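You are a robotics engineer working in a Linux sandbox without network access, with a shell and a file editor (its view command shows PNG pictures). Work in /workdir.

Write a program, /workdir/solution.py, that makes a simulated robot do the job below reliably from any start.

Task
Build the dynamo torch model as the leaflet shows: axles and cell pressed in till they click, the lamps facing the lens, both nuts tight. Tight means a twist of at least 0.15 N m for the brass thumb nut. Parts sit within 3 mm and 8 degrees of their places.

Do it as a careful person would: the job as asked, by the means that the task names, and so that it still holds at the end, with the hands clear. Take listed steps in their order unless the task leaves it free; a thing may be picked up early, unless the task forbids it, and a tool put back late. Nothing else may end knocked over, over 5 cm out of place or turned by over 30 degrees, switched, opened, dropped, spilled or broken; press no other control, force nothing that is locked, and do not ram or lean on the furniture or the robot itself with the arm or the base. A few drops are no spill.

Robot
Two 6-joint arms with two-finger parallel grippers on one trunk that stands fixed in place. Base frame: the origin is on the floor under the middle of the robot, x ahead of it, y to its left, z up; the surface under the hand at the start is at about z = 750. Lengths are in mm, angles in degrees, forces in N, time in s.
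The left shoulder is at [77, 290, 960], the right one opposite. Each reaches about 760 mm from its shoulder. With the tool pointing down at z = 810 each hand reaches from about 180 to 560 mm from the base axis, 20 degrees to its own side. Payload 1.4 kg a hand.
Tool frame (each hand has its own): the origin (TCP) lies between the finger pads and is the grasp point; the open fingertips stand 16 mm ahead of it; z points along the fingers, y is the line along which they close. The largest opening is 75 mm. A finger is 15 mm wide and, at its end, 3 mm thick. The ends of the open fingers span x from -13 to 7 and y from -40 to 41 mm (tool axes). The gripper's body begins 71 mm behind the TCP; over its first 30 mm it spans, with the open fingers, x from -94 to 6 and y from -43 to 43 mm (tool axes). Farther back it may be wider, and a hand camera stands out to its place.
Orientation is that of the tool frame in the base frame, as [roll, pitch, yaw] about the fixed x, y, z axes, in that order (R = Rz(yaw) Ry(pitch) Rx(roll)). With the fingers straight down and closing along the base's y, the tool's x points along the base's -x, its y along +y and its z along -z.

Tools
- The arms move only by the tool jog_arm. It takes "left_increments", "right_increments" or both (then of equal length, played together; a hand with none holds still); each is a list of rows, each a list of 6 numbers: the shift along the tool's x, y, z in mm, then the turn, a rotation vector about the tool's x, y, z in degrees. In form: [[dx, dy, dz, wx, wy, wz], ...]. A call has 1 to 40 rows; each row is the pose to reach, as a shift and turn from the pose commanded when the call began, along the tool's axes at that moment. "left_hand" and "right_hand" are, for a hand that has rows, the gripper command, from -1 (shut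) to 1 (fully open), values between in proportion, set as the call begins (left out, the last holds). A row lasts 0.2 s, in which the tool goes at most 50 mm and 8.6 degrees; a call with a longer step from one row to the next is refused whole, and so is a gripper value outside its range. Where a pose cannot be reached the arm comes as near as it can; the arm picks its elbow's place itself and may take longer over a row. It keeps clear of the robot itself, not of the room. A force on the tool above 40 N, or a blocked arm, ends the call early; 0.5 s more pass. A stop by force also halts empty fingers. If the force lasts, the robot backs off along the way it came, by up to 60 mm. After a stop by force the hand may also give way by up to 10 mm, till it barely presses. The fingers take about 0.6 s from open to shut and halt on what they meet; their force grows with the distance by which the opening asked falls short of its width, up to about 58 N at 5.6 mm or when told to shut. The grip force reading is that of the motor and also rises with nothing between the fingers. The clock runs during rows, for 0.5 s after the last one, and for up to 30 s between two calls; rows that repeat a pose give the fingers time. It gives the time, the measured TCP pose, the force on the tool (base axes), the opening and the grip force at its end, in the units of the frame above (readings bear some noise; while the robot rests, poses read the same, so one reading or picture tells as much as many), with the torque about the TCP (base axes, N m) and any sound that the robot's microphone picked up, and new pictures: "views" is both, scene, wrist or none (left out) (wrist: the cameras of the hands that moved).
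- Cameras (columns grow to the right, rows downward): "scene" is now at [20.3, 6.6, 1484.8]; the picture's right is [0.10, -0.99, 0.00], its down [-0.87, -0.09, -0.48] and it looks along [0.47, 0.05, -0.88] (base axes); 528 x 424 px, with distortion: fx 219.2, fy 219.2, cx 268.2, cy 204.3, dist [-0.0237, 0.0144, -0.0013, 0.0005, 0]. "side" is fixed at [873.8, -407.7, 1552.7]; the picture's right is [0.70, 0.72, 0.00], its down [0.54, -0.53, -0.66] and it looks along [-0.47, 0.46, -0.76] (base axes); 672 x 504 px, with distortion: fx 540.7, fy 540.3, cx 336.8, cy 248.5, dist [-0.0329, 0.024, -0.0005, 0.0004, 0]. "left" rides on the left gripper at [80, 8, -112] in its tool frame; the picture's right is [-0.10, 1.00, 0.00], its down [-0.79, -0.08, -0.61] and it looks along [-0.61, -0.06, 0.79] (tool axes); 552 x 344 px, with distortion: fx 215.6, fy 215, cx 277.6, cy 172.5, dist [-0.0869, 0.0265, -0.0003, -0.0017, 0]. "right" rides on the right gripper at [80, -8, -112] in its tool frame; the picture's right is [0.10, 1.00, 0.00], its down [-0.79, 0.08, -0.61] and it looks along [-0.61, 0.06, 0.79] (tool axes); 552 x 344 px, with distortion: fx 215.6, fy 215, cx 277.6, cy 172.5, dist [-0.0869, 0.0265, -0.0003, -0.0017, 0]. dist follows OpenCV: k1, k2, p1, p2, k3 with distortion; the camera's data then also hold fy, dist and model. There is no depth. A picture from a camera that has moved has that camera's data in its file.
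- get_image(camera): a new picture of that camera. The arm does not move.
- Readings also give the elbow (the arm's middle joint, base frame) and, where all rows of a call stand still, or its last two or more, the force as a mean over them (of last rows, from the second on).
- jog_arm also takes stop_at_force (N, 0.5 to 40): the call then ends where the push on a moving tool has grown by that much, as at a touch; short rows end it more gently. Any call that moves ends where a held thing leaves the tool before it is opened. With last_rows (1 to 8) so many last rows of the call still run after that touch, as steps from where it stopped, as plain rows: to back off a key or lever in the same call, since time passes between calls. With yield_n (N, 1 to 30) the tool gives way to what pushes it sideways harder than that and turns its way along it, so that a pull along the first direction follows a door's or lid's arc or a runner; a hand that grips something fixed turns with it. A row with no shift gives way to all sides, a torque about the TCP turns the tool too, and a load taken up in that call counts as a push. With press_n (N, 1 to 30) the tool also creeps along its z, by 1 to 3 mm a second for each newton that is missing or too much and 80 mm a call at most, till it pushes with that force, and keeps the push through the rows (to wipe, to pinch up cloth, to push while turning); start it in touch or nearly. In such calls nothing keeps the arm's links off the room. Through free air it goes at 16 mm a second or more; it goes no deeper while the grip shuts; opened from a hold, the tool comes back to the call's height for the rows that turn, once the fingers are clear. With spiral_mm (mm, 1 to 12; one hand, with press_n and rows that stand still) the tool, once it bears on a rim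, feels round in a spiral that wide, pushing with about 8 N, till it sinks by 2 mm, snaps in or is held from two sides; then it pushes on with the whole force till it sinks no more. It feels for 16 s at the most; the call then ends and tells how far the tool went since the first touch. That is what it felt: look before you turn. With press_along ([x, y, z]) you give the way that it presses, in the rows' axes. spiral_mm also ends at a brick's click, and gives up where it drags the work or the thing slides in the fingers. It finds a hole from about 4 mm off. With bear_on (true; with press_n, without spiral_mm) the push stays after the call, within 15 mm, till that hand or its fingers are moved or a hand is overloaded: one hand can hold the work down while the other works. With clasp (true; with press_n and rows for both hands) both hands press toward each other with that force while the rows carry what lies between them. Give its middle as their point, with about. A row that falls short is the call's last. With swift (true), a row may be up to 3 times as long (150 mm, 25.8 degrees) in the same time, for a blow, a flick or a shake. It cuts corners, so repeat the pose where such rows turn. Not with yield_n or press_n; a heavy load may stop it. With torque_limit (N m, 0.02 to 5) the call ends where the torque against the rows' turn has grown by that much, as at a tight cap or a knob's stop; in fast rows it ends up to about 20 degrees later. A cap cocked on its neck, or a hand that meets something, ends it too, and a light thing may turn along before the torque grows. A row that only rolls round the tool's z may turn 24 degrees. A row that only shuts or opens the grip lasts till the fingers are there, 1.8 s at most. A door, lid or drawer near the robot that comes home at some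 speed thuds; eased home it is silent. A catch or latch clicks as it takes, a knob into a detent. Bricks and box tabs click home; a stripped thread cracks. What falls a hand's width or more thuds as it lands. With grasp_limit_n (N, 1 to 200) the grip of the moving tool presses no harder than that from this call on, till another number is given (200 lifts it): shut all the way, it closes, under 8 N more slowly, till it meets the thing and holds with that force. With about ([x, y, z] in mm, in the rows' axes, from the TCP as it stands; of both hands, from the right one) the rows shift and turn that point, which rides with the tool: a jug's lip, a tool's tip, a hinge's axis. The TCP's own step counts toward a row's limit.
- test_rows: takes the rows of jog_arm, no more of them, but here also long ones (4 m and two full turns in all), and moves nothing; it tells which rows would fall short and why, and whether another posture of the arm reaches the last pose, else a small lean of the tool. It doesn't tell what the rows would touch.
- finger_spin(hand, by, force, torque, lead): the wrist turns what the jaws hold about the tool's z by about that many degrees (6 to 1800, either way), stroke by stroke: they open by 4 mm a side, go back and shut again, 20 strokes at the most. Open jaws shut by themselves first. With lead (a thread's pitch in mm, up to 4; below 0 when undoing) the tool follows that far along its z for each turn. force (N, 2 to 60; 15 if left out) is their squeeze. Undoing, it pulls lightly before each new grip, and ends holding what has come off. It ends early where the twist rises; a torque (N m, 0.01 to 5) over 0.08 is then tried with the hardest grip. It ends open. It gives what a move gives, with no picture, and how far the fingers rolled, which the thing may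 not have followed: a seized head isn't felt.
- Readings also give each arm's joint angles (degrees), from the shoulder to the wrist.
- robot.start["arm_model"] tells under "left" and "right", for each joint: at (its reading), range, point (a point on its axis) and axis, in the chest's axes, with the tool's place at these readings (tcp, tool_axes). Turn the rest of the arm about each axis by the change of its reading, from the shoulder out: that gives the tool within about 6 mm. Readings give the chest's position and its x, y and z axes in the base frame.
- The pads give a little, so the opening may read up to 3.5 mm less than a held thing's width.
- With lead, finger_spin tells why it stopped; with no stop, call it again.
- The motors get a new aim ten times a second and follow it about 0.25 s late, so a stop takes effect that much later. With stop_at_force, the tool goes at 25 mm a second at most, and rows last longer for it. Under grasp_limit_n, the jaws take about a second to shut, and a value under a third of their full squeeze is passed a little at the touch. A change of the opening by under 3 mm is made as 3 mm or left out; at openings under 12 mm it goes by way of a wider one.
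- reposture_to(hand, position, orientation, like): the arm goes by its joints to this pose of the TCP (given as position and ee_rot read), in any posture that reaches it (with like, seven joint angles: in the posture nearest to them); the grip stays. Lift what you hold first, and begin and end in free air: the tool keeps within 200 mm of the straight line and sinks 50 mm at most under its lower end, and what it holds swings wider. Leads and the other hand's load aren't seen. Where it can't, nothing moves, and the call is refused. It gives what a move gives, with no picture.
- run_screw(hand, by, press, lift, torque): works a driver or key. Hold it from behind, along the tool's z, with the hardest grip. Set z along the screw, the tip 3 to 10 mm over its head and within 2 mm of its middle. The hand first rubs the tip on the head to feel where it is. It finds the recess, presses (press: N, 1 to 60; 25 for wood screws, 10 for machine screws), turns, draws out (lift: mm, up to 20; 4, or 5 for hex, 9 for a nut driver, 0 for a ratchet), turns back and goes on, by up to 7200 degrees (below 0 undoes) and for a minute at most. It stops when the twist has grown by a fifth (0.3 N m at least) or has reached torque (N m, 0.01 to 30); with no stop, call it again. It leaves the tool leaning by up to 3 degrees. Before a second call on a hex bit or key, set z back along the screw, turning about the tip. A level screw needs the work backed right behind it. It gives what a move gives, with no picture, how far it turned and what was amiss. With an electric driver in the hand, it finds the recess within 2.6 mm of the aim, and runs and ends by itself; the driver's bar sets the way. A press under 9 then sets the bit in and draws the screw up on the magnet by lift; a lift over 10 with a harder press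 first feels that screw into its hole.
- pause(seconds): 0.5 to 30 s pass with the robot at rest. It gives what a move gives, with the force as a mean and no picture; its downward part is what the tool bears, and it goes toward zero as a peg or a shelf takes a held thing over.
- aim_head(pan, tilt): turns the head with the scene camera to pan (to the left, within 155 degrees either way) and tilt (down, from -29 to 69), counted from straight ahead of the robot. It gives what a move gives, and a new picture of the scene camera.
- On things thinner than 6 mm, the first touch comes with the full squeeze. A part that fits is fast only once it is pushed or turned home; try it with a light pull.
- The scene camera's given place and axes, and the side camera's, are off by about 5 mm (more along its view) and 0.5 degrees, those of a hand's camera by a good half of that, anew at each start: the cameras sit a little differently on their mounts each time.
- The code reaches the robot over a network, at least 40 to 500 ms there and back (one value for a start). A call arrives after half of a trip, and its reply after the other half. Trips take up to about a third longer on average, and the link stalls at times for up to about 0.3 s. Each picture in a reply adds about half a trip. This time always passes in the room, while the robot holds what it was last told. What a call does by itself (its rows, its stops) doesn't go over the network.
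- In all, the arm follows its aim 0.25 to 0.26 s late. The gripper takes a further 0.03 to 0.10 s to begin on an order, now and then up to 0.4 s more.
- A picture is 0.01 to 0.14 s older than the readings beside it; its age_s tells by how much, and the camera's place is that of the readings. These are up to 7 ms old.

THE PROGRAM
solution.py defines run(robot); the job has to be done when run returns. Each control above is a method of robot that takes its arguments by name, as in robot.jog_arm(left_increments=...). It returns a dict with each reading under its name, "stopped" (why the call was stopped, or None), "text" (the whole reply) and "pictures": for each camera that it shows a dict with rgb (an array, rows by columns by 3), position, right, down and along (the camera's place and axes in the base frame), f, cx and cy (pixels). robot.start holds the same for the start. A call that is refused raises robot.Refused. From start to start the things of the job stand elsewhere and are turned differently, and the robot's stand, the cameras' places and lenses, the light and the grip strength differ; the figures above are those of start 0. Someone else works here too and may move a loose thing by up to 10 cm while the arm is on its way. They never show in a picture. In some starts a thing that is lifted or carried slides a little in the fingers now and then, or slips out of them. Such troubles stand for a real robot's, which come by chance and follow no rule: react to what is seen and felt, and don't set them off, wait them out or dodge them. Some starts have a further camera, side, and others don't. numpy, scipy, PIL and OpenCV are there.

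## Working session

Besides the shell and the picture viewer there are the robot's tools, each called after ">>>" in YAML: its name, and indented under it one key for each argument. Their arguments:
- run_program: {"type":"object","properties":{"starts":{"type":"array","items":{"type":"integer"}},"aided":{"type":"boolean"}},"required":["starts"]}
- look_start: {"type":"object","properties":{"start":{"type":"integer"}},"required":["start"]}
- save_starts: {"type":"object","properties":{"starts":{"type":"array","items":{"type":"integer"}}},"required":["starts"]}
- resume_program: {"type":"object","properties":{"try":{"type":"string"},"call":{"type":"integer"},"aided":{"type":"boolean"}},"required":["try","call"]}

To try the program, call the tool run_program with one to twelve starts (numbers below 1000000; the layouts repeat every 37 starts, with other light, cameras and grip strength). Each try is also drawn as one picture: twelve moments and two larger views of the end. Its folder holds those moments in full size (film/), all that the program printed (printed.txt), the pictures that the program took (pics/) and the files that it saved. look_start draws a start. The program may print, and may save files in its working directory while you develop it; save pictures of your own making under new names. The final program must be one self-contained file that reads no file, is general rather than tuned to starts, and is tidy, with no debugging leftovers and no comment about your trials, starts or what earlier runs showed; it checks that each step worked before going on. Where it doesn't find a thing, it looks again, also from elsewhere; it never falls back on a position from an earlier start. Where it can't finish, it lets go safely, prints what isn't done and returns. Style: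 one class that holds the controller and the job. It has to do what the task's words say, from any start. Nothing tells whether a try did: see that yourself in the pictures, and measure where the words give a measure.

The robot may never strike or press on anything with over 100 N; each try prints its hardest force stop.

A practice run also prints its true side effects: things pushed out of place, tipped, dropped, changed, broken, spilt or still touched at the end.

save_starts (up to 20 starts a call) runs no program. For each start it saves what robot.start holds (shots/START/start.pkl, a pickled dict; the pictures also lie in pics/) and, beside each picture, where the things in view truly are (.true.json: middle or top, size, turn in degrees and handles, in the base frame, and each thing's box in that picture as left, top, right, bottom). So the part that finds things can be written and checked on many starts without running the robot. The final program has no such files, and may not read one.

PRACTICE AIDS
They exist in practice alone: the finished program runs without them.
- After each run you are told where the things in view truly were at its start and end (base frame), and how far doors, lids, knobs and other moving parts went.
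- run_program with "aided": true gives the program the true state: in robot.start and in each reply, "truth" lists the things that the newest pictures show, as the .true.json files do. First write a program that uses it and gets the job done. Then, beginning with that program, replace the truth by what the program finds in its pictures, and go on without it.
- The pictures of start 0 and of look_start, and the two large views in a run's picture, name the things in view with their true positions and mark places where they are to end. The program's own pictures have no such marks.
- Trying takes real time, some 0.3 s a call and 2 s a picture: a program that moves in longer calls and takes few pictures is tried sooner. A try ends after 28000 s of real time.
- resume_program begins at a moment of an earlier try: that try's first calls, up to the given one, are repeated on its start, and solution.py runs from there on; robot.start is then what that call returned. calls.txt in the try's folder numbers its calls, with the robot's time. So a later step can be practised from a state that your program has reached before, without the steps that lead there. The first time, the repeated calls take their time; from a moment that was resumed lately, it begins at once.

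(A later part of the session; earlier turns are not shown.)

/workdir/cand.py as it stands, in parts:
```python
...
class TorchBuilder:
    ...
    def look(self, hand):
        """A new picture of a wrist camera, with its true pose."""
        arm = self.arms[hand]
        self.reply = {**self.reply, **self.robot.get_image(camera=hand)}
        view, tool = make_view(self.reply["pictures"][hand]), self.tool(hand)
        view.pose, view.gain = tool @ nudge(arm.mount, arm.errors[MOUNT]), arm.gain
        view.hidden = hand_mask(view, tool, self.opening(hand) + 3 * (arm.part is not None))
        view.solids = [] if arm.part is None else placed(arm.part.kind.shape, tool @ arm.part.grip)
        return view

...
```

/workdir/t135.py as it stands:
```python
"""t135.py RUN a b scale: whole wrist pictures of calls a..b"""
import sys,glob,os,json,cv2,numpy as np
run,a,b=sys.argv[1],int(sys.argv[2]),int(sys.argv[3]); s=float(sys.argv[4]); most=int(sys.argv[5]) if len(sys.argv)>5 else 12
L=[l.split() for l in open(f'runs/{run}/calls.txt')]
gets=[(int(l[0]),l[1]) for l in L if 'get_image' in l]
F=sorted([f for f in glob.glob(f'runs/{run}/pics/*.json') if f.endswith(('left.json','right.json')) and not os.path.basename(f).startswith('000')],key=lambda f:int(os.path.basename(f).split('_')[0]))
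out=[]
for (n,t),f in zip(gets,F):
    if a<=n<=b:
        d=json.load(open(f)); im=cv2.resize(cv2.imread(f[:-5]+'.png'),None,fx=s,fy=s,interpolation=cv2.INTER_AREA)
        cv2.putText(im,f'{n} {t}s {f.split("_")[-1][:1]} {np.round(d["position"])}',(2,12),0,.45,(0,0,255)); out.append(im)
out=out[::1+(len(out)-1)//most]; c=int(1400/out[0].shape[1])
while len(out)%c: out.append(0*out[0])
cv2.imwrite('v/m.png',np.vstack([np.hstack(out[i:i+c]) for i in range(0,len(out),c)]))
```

>>> run_program:
  starts: [228,265,302,339,268,305]
  aided: true

```text
start 228: the program ran to its end; ended at 684 s after 318 calls; force stops 0; side effects: none; picture: runs/065_start228/film.png
truly, at the start (base frame, mm): torch model case middle [311.0, 51.0, 805.0], turned 90.0 degrees; toothed lever middle [257.0, 284.0, 765.0], turned 89.0 degrees; black pinion middle [277.0, 417.0, 772.0], turned 109.0 degrees; copper coil middle [360.0, 255.0, 766.0], turned 72.0 degrees; model flywheel middle [517.0, 231.0, 766.0], turned -105.0 degrees; short white pinion middle [181.0, 249.0, 762.0], turned -168.0 degrees; yellow gear middle [467.0, 365.0, 769.0], turned -90.0 degrees; red switch block middle [201.0, -186.0, 770.0], turned 85.0 degrees; lamp board middle [339.0, -150.0, 780.0], turned -93.0 degrees; model reflector middle [337.0, -230.0, 778.0], turned -90.0 degrees; model lens middle [337.0, -295.0, 780.0], turned -90.0 degrees; spacer sleeve middle [274.0, -178.0, 784.0], turned 157.0 degrees; spacer sleeve middle [245.0, -237.0, 784.0], turned -34.0 degrees; clear cover middle [492.0, 45.0, 776.0], turned -90.0 degrees; steel axle middle [487.0, -170.0, 787.0], turned -90.0 degrees; steel axle middle [487.0, -225.0, 787.0], turned -90.0 degrees
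truly, at the end (base frame, mm): torch model case middle [311.0, 51.0, 805.0], turned 90.0 degrees; toothed lever middle [442.0, 243.0, 765.0], turned 88.0 degrees; black pinion middle [277.0, 417.0, 772.0], turned 109.0 degrees; copper coil middle [360.0, 255.0, 766.0], turned 72.0 degrees; model flywheel middle [517.0, 231.0, 766.0], turned -105.0 degrees; short white pinion middle [391.0, 349.0, 771.0], turned 15.0 degrees; yellow gear middle [467.0, 365.0, 769.0], turned -90.0 degrees; red switch block middle [201.0, -186.0, 770.0], turned 85.0 degrees; lamp board middle [339.0, -150.0, 780.0], turned -93.0 degrees; model reflector middle [337.0, -230.0, 778.0], turned -90.0 degrees; model lens middle [337.0, -295.0, 780.0], turned -90.0 degrees; spacer sleeve middle [274.0, -178.0, 784.0], turned 157.0 degrees; spacer sleeve middle [245.0, -237.0, 784.0], turned -34.0 degrees; clear cover middle [492.0, 45.0, 776.0], turned -90.0 degrees; steel axle middle [487.0, -170.0, 787.0], turned -90.0 degrees; steel axle middle [487.0, -225.0, 787.0], turned -90.0 degrees
lever merit 5.3 gm 0.73 [256.9 279.5 766.3]
  width 12.7
  grip change [-0.5  0.3  0.  -0.2  0.3 -0. ] set down at [440.8 239.8 764.9]
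611.4 no way to move the white pinion
626.5 no way to move the white pinion
white pinion merit 3.4 gm 1.30 [178.9 246.5 762.5]
  width 22.8
  grip change [-0.7  0.2 -0.3 -0.   3.3  0. ] set down at [391.  349.9 771. ]

start 265: the program ran to its end; ended at 614 s after 309 calls; force stops 0; side effects: none; picture: runs/065_start265/film.png
truly, at the start (base frame, mm): torch model case middle [311.0, 51.0, 805.0], turned 90.0 degrees; toothed lever middle [257.0, 284.0, 765.0], turned 89.0 degrees; black pinion middle [277.0, 417.0, 772.0], turned 109.0 degrees; copper coil middle [360.0, 255.0, 766.0], turned 72.0 degrees; model flywheel middle [517.0, 231.0, 766.0], turned -105.0 degrees; short white pinion middle [181.0, 249.0, 762.0], turned -168.0 degrees; yellow gear middle [467.0, 365.0, 769.0], turned -90.0 degrees; red switch block middle [201.0, -186.0, 770.0], turned 85.0 degrees; lamp board middle [339.0, -150.0, 780.0], turned -93.0 degrees; model reflector middle [337.0, -230.0, 778.0], turned -90.0 degrees; model lens middle [337.0, -295.0, 780.0], turned -90.0 degrees; spacer sleeve middle [274.0, -178.0, 784.0], turned 157.0 degrees; spacer sleeve middle [245.0, -237.0, 784.0], turned -34.0 degrees; clear cover middle [492.0, 45.0, 776.0], turned -90.0 degrees; steel axle middle [487.0, -170.0, 787.0], turned -90.0 degrees; steel axle middle [487.0, -225.0, 787.0], turned -90.0 degrees
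truly, at the end (base frame, mm): torch model case middle [311.0, 51.0, 805.0], turned 90.0 degrees; toothed lever middle [434.0, 252.0, 765.0], turned -109.0 degrees; black pinion middle [277.0, 417.0, 772.0], turned 109.0 degrees; copper coil middle [360.0, 255.0, 766.0], turned 72.0 degrees; model flywheel middle [517.0, 231.0, 766.0], turned -105.0 degrees; short white pinion middle [349.0, 399.0, 771.0], turned 33.0 degrees; yellow gear middle [467.0, 365.0, 769.0], turned -90.0 degrees; red switch block middle [201.0, -186.0, 770.0], turned 85.0 degrees; lamp board middle [339.0, -150.0, 780.0], turned -93.0 degrees; model reflector middle [337.0, -230.0, 778.0], turned -90.0 degrees; model lens middle [337.0, -295.0, 780.0], turned -90.0 degrees; spacer sleeve middle [274.0, -178.0, 784.0], turned 157.0 degrees; spacer sleeve middle [245.0, -237.0, 784.0], turned -34.0 degrees; clear cover middle [492.0, 45.0, 776.0], turned -90.0 degrees; steel axle middle [487.0, -170.0, 787.0], turned -90.0 degrees; steel axle middle [487.0, -225.0, 787.0], turned -90.0 degrees
lever merit 5.3 gm 0.73 [261.9 286.6 765.6]
  width 12.9
  grip change [ 0.1 -0.2  0.  -0.1  0.1  0.1] set down at [435.9 254.3 765. ]
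541.6 no way to move the white pinion
556.2 no way to move the white pinion
white pinion merit 2.5 gm 1.19 [183.9 252.6 761.9]
  width 22.1
  grip change [ 0.8 -0.2  0.4  0.   2.7 -0. ] set down at [357.1 404.9 771.1]

start 302: the program ran to its end; ended at 736 s after 370 calls; force stops 0; side effects: none; picture: runs/065_start302/film.png
truly, at the start (base frame, mm): torch model case middle [311.0, 51.0, 805.0], turned 90.0 degrees; toothed lever middle [257.0, 284.0, 765.0], turned 89.0 degrees; black pinion middle [277.0, 417.0, 772.0], turned 109.0 degrees; copper coil middle [360.0, 255.0, 766.0], turned 72.0 degrees; model flywheel middle [517.0, 231.0, 766.0], turned -105.0 degrees; short white pinion middle [181.0, 249.0, 762.0], turned -168.0 degrees; yellow gear middle [467.0, 365.0, 769.0], turned -90.0 degrees; red switch block middle [201.0, -186.0, 770.0], turned 85.0 degrees; lamp board middle [339.0, -150.0, 780.0], turned -93.0 degrees; model reflector middle [337.0, -230.0, 778.0], turned -90.0 degrees; model lens middle [337.0, -295.0, 780.0], turned -90.0 degrees; spacer sleeve middle [274.0, -178.0, 784.0], turned 157.0 degrees; spacer sleeve middle [245.0, -237.0, 784.0], turned -34.0 degrees; clear cover middle [492.0, 45.0, 776.0], turned -90.0 degrees; steel axle middle [487.0, -170.0, 787.0], turned -90.0 degrees; steel axle middle [487.0, -225.0, 787.0], turned -90.0 degrees
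truly, at the end (base frame, mm): torch model case middle [311.0, 51.0, 805.0], turned 90.0 degrees; toothed lever middle [423.0, 291.0, 765.0], turned 130.0 degrees; black pinion middle [277.0, 417.0, 772.0], turned 109.0 degrees; copper coil middle [360.0, 255.0, 766.0], turned 72.0 degrees; model flywheel middle [517.0, 231.0, 766.0], turned -105.0 degrees; short white pinion middle [321.0, 376.0, 771.0], turned -124.0 degrees; yellow gear middle [467.0, 365.0, 769.0], turned -90.0 degrees; red switch block middle [201.0, -186.0, 770.0], turned 85.0 degrees; lamp board middle [339.0, -150.0, 780.0], turned -93.0 degrees; model reflector middle [337.0, -230.0, 778.0], turned -90.0 degrees; model lens middle [337.0, -295.0, 780.0], turned -90.0 degrees; spacer sleeve middle [274.0, -178.0, 784.0], turned 157.0 degrees; spacer sleeve middle [245.0, -237.0, 784.0], turned -34.0 degrees; clear cover middle [492.0, 45.0, 776.0], turned -90.0 degrees; steel axle middle [487.0, -170.0, 787.0], turned -90.0 degrees; steel axle middle [487.0, -225.0, 787.0], turned -90.0 degrees
lever merit 5.3 gm 0.73 [257.4 284.5 765.2]
  width 12.9
  grip change [-0.5 -0.4 -0.   0.2 -0.2 -0.2] set down at [422.  292.9 765. ]
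596.8 no way to move the white pinion
610.7 no way to move the white pinion
626.4 no way to move the white pinion
white pinion merit 3.3 gm 1.30 [180.  249.9 761.9]
  width 21.9
  grip change [-0.6 -0.2  1.   0.   6.  -0. ] set down at [322.  372.9 771.1]

start 339: the program ran to its end; ended at 523 s after 278 calls; force stops 1, the hardest at 40 N; side effects: none; picture: runs/065_start339/film.png
truly, at the start (base frame, mm): torch model case middle [311.0, 51.0, 805.0], turned 90.0 degrees; toothed lever middle [257.0, 284.0, 765.0], turned 89.0 degrees; black pinion middle [277.0, 417.0, 772.0], turned 109.0 degrees; copper coil middle [360.0, 255.0, 766.0], turned 72.0 degrees; model flywheel middle [517.0, 231.0, 766.0], turned -105.0 degrees; short white pinion middle [181.0, 249.0, 762.0], turned -168.0 degrees; yellow gear middle [467.0, 365.0, 769.0], turned -90.0 degrees; red switch block middle [201.0, -186.0, 770.0], turned 85.0 degrees; lamp board middle [339.0, -150.0, 780.0], turned -93.0 degrees; model reflector middle [337.0, -230.0, 778.0], turned -90.0 degrees; model lens middle [337.0, -295.0, 780.0], turned -90.0 degrees; spacer sleeve middle [274.0, -178.0, 784.0], turned 157.0 degrees; spacer sleeve middle [245.0, -237.0, 784.0], turned -34.0 degrees; clear cover middle [492.0, 45.0, 776.0], turned -90.0 degrees; steel axle middle [487.0, -170.0, 787.0], turned -90.0 degrees; steel axle middle [487.0, -225.0, 787.0], turned -90.0 degrees
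truly, at the end (base frame, mm): torch model case middle [311.0, 51.0, 805.0], turned 90.0 degrees; toothed lever middle [442.0, 213.0, 765.0], turned -125.0 degrees; black pinion middle [277.0, 417.0, 772.0], turned 109.0 degrees; copper coil middle [360.0, 255.0, 766.0], turned 72.0 degrees; model flywheel middle [517.0, 231.0, 766.0], turned -105.0 degrees; short white pinion middle [363.0, 374.0, 771.0], turned -132.0 degrees; yellow gear middle [467.0, 365.0, 769.0], turned -90.0 degrees; red switch block middle [201.0, -186.0, 770.0], turned 85.0 degrees; lamp board middle [339.0, -150.0, 780.0], turned -93.0 degrees; model reflector middle [337.0, -230.0, 778.0], turned -90.0 degrees; model lens middle [337.0, -295.0, 780.0], turned -90.0 degrees; spacer sleeve middle [274.0, -178.0, 784.0], turned 157.0 degrees; spacer sleeve middle [245.0, -237.0, 784.0], turned -34.0 degrees; clear cover middle [492.0, 45.0, 776.0], turned -90.0 degrees; steel axle middle [487.0, -170.0, 787.0], turned -90.0 degrees; steel axle middle [487.0, -225.0, 787.0], turned -90.0 degrees
lever merit 5.3 gm 0.73 [254.4 286.5 765.8]
Setback at 360 s: the lever is no longer where it was
lever merit 5.0 gm 0.57 [283.5 285.  765.2]
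Setback at 389 s: the left arm was stopped: stopped in row 1 (left hand): the force on the tool passed its limit at 40 N (the readings are from after the stop); the commanded pose is now the measured one
lever merit 5.2 gm 0.66 [283.3 284.7 765.3]
  width 12.8
  grip change [-0.3 -0.5 -0.1 -0.   0.1  0.1] set down at [437.3 216.3 765. ]
453.6 no way to move the white pinion
467.1 no way to move the white pinion
white pinion merit 2.4 gm 1.30 [175.3 252.1 761.2]
  width 20.5
  grip change [ 3.1 -0.5  0.8  0.   5.1 -0. ] set down at [357.5 376.4 771.1]

start 268: the program ran to its end; ended at 562 s after 291 calls; force stops 0; side effects: none; picture: runs/065_start268/film.png
truly, at the start (base frame, mm): torch model case middle [355.0, 45.0, 805.0], turned -90.0 degrees; toothed lever middle [246.0, 330.0, 765.0], turned 100.0 degrees; black pinion middle [441.0, 460.0, 761.0], turned 7.0 degrees; copper coil middle [213.0, 26.0, 766.0], turned 101.0 degrees; model flywheel middle [508.0, 347.0, 766.0], turned 52.0 degrees; short white pinion middle [181.0, 211.0, 762.0], turned -167.0 degrees; yellow gear middle [385.0, 280.0, 769.0], turned -13.0 degrees; red switch block middle [206.0, -133.0, 770.0], turned -56.0 degrees; lamp board middle [337.0, -169.0, 780.0], turned -90.0 degrees; model reflector middle [337.0, -350.0, 775.0], turned -17.0 degrees; model lens middle [337.0, -295.0, 780.0], turned -90.0 degrees; spacer sleeve middle [444.0, -161.0, 784.0], turned 98.0 degrees; spacer sleeve middle [408.0, -330.0, 784.0], turned -151.0 degrees; clear cover middle [492.0, 45.0, 776.0], turned -90.0 degrees; steel axle middle [487.0, -170.0, 787.0], turned -90.0 degrees; steel axle middle [487.0, -225.0, 787.0], turned -90.0 degrees
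truly, at the end (base frame, mm): torch model case middle [355.0, 45.0, 805.0], turned -90.0 degrees; toothed lever middle [462.0, 292.0, 765.0], turned -98.0 degrees; black pinion middle [441.0, 460.0, 761.0], turned 7.0 degrees; copper coil middle [213.0, 26.0, 766.0], turned 101.0 degrees; model flywheel middle [508.0, 347.0, 766.0], turned 52.0 degrees; short white pinion middle [390.0, 374.0, 771.0], turned -142.0 degrees; yellow gear middle [385.0, 280.0, 769.0], turned -13.0 degrees; red switch block middle [206.0, -133.0, 770.0], turned -56.0 degrees; lamp board middle [337.0, -169.0, 780.0], turned -90.0 degrees; model reflector middle [337.0, -350.0, 775.0], turned -17.0 degrees; model lens middle [337.0, -295.0, 780.0], turned -90.0 degrees; spacer sleeve middle [444.0, -161.0, 784.0], turned 98.0 degrees; spacer sleeve middle [408.0, -330.0, 784.0], turned -151.0 degrees; clear cover middle [492.0, 45.0, 776.0], turned -90.0 degrees; steel axle middle [487.0, -170.0, 787.0], turned -90.0 degrees; steel axle middle [487.0, -225.0, 787.0], turned -90.0 degrees
lever merit 4.7 gm 0.50 [247.5 333.2 766. ]
  width 12.7
  grip change [ 0.1 -0.1 -0.1  0.  -0.1  0. ] set down at [461.3 294.5 764.9]
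white pinion merit 1.9 gm 0.56 [180.6 213.5 761.2]
  width 20.5
  grip change [-0.7 -0.3 -0.   0.  -0.4 -0. ] set down at [391.6 374.7 771.1]

start 305: the program ran to its end; ended at 478 s after 217 calls; force stops 0; side effects: none; picture: runs/065_start305/film.png
truly, at the start (base frame, mm): torch model case middle [355.0, 45.0, 805.0], turned -90.0 degrees; toothed lever middle [246.0, 330.0, 765.0], turned 100.0 degrees; black pinion middle [440.0, 460.0, 761.0], turned 7.0 degrees; copper coil middle [213.0, 26.0, 766.0], turned 101.0 degrees; model flywheel middle [508.0, 347.0, 766.0], turned 52.0 degrees; short white pinion middle [181.0, 211.0, 762.0], turned -167.0 degrees; yellow gear middle [385.0, 280.0, 769.0], turned -13.0 degrees; red switch block middle [206.0, -133.0, 770.0], turned -56.0 degrees; lamp board middle [337.0, -169.0, 780.0], turned -90.0 degrees; model reflector middle [337.0, -350.0, 775.0], turned -17.0 degrees; model lens middle [337.0, -295.0, 780.0], turned -90.0 degrees; spacer sleeve middle [444.0, -161.0, 784.0], turned 98.0 degrees; spacer sleeve middle [408.0, -330.0, 784.0], turned -151.0 degrees; clear cover middle [492.0, 45.0, 776.0], turned -90.0 degrees; steel axle middle [487.0, -170.0, 787.0], turned -90.0 degrees; steel axle middle [487.0, -225.0, 787.0], turned -90.0 degrees
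truly, at the end (base frame, mm): torch model case middle [355.0, 45.0, 805.0], turned -90.0 degrees; toothed lever middle [473.0, 263.0, 765.0], turned -105.0 degrees; black pinion middle [440.0, 460.0, 761.0], turned 7.0 degrees; copper coil middle [213.0, 26.0, 766.0], turned 101.0 degrees; model flywheel middle [508.0, 347.0, 766.0], turned 52.0 degrees; short white pinion middle [311.0, 374.0, 771.0], turned -146.0 degrees; yellow gear middle [385.0, 280.0, 769.0], turned -13.0 degrees; red switch block middle [206.0, -133.0, 770.0], turned -56.0 degrees; lamp board middle [337.0, -169.0, 780.0], turned -90.0 degrees; model reflector middle [337.0, -350.0, 775.0], turned -17.0 degrees; model lens middle [337.0, -295.0, 780.0], turned -90.0 degrees; spacer sleeve middle [444.0, -161.0, 784.0], turned 98.0 degrees; spacer sleeve middle [408.0, -330.0, 784.0], turned -151.0 degrees; clear cover middle [492.0, 45.0, 776.0], turned -90.0 degrees; steel axle middle [487.0, -170.0, 787.0], turned -90.0 degrees; steel axle middle [487.0, -225.0, 787.0], turned -90.0 degrees
lever merit 4.6 gm 0.50 [247.1 335.9 766.1]
  width 12.6
  grip change [-0.3 -0.  -0.4  0.  -0.3 -0. ] set down at [472.  269.7 764.9]
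white pinion merit 1.9 gm 0.56 [181.9 215.  763. ]
  width 20.5
  grip change [-1.2 -0.  -0.   0.  -0.   0. ] set down at [311.9 379.6 771. ]
```

```bash
cd /workdir && cp cand.py solution.py; awk '$2>372 && $2<412' runs/065_start339/calls.txt | tr '\n' ';' | sed 's/ s / /g; s/jog_arm/j/g; s/get_image/IMG/g'; python t135.py 065_start339 $(awk '$2>355{print $1; exit}' runs/065_start339/calls.txt) $(awk '$2>415{print $1; exit}' runs/065_start339/calls.txt) 0.63 12
```

```text
190 374.3 j;191 374.4 IMG;192 377.6 j;193 383.5 j;194 383.6 IMG;195 384.9 j;196 386.0 j;197 386.9 j;198 387.8 j;199 388.6 j;200 389.6 j;201 390.7 j;202 392.1 j;203 395.3 j;204 395.4 IMG;205 400.0 j;206 400.1 IMG;207 402.8 j;208 402.9 IMG;209 404.3 j;210 411.2 j;211 411.4 IMG;
```

View /workdir/v/m.png

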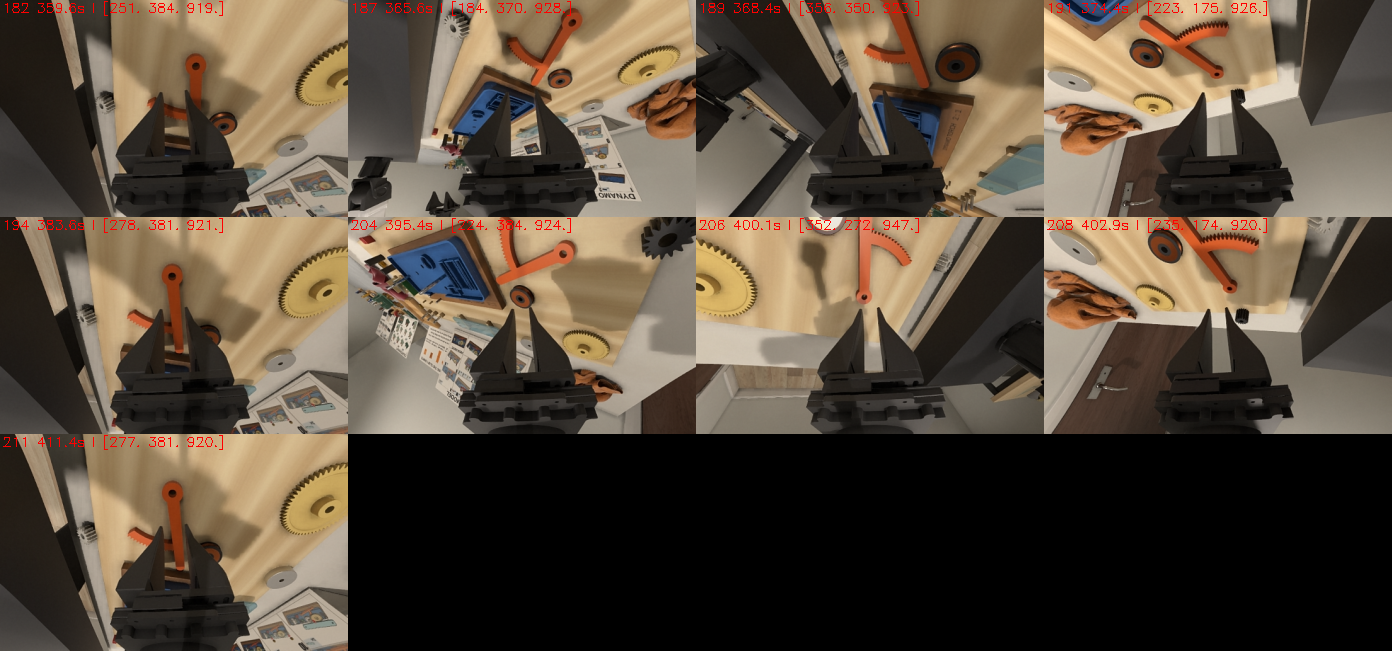

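```bash
cd /workdir && python finalize.py && cmp solution.py cand.py; cp solution.py sol_066_final.py; rm -rf src_066; cp -r src src_066; sed -n 1,22p solution.py; grep -n -i "note\b\|truth\|open(\|pickle\|debug\|trial\|print(\|^class \|^import\|^from" solution.py; tail -8 solution.py; grep -n "def rate(" -A22 solution.py; python -c "import solution"
```

```text
unused in adopt self
field never read place
field never read seen
2473 lines
"""Builds the dynamo torch model with two arms, guided by their wrist cameras.

Each arm first learns its own errors from pictures of the torch's case. The parts are found by fitting their shapes
to pictures. In the leaflet's order each one is then picked, measured in the fingers, felt into its seat and looked at
once more; axles and cell are pressed till they click, and the nuts are turned till they hold the twist.
"""
from types import SimpleNamespace as Record

import cv2
import numpy as np
from scipy.optimize import least_squares
from scipy.sparse.csgraph import dijkstra
from scipy.spatial.transform import Rotation

X, Y, Z = np.eye(3)


# ---------------------------------------------------------------- rigid frames (mm, degrees)

def turn(vector):
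    """Rotation matrix of a rotation vector."""
    return cv2.Rodrigues(np.radians(np.asarray(vector, float)))[0]
7:from types import SimpleNamespace as Record
9:import cv2
10:import numpy as np
11:from scipy.optimize import least_squares
12:from scipy.sparse.csgraph import dijkstra
13:from scipy.spatial.transform import Rotation
1322:class Setback(Exception):
1326:class TorchBuilder:
2440:                print(f"Setback at {self.reply['t']:.0f} s: {trouble}")
2468:        print("Not done: " + ", ".join(undone) if undone else "The torch is built.")
                    break
        self.persist(self.clear_hands)
        undone = [step.kind.name for step in self.steps if not step.done]
        print("Not done: " + ", ".join(undone) if undone else "The torch is built.")


def run(robot):
    TorchBuilder(robot).build()
1853:    def rate(self, kind, pose, lift, seating=False, cramped=False):
1854-        """For each hand and each grip on a part in a pose: its merit, and the variant of the pose that it takes."""
1855-        variants, daring = variants_of(kind, pose), 0.6 * min(self.setbacks + 4 * cramped, 4 if seating else 8)
1856-        merits = np.array([rate_grips(arm, self.maps, kind, variants, lift, seating, daring)
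1857-                           for arm in self.arms.values()])
1858-        for size in ((2, len(variants), 1), (2, 1, merits.shape[2])):
1859-            merits += self.dice.normal(size=size) * min(self.setbacks, 4) / 8
1860-        return Record(pose=pose, merits=merits.max(1), variants=variants, choices=merits.argmax(1))
1861-
1862-    def rate_cramped(self, part):
1863-        """The rating of a small round part as if it were tilted to suit a deep grip; the jaws then tilt it so."""
1864-        kind, axis, firmness = part.kind, part.pose[:3, 2], grips_of(part.kind).merits
1865-        pivot = carry(part.pose, kind.middle) + (kind.middle[2] - 3.5) * axis[2] * axis
1866-        tilts = self.dice.uniform(-1, 1, (120, 3)) * (12 + 2 * self.setbacks)
1867-        ratings = [self.rate(kind, nudge(part.pose, np.r_[0, 0, 0, tilt], pivot), 50, cramped=True) for tilt in tilts]
1868-        for rating, tilt in zip(ratings, tilts):
1869-            rating.merits += 3 * np.minimum(firmness - firmness.max() + 0.4, 0) - length(tilt) / 40
1870-        return max(ratings, key=lambda rating: (rating.merits + firmness).max())
1871-
1872-    def held(self, part):
1873-        """The rating of a part that is in a hand: only that grip will do."""
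1874-        start = self.rate(part.kind, part.pose, 50)
1875-        start.merits[:] = -np.inf
```

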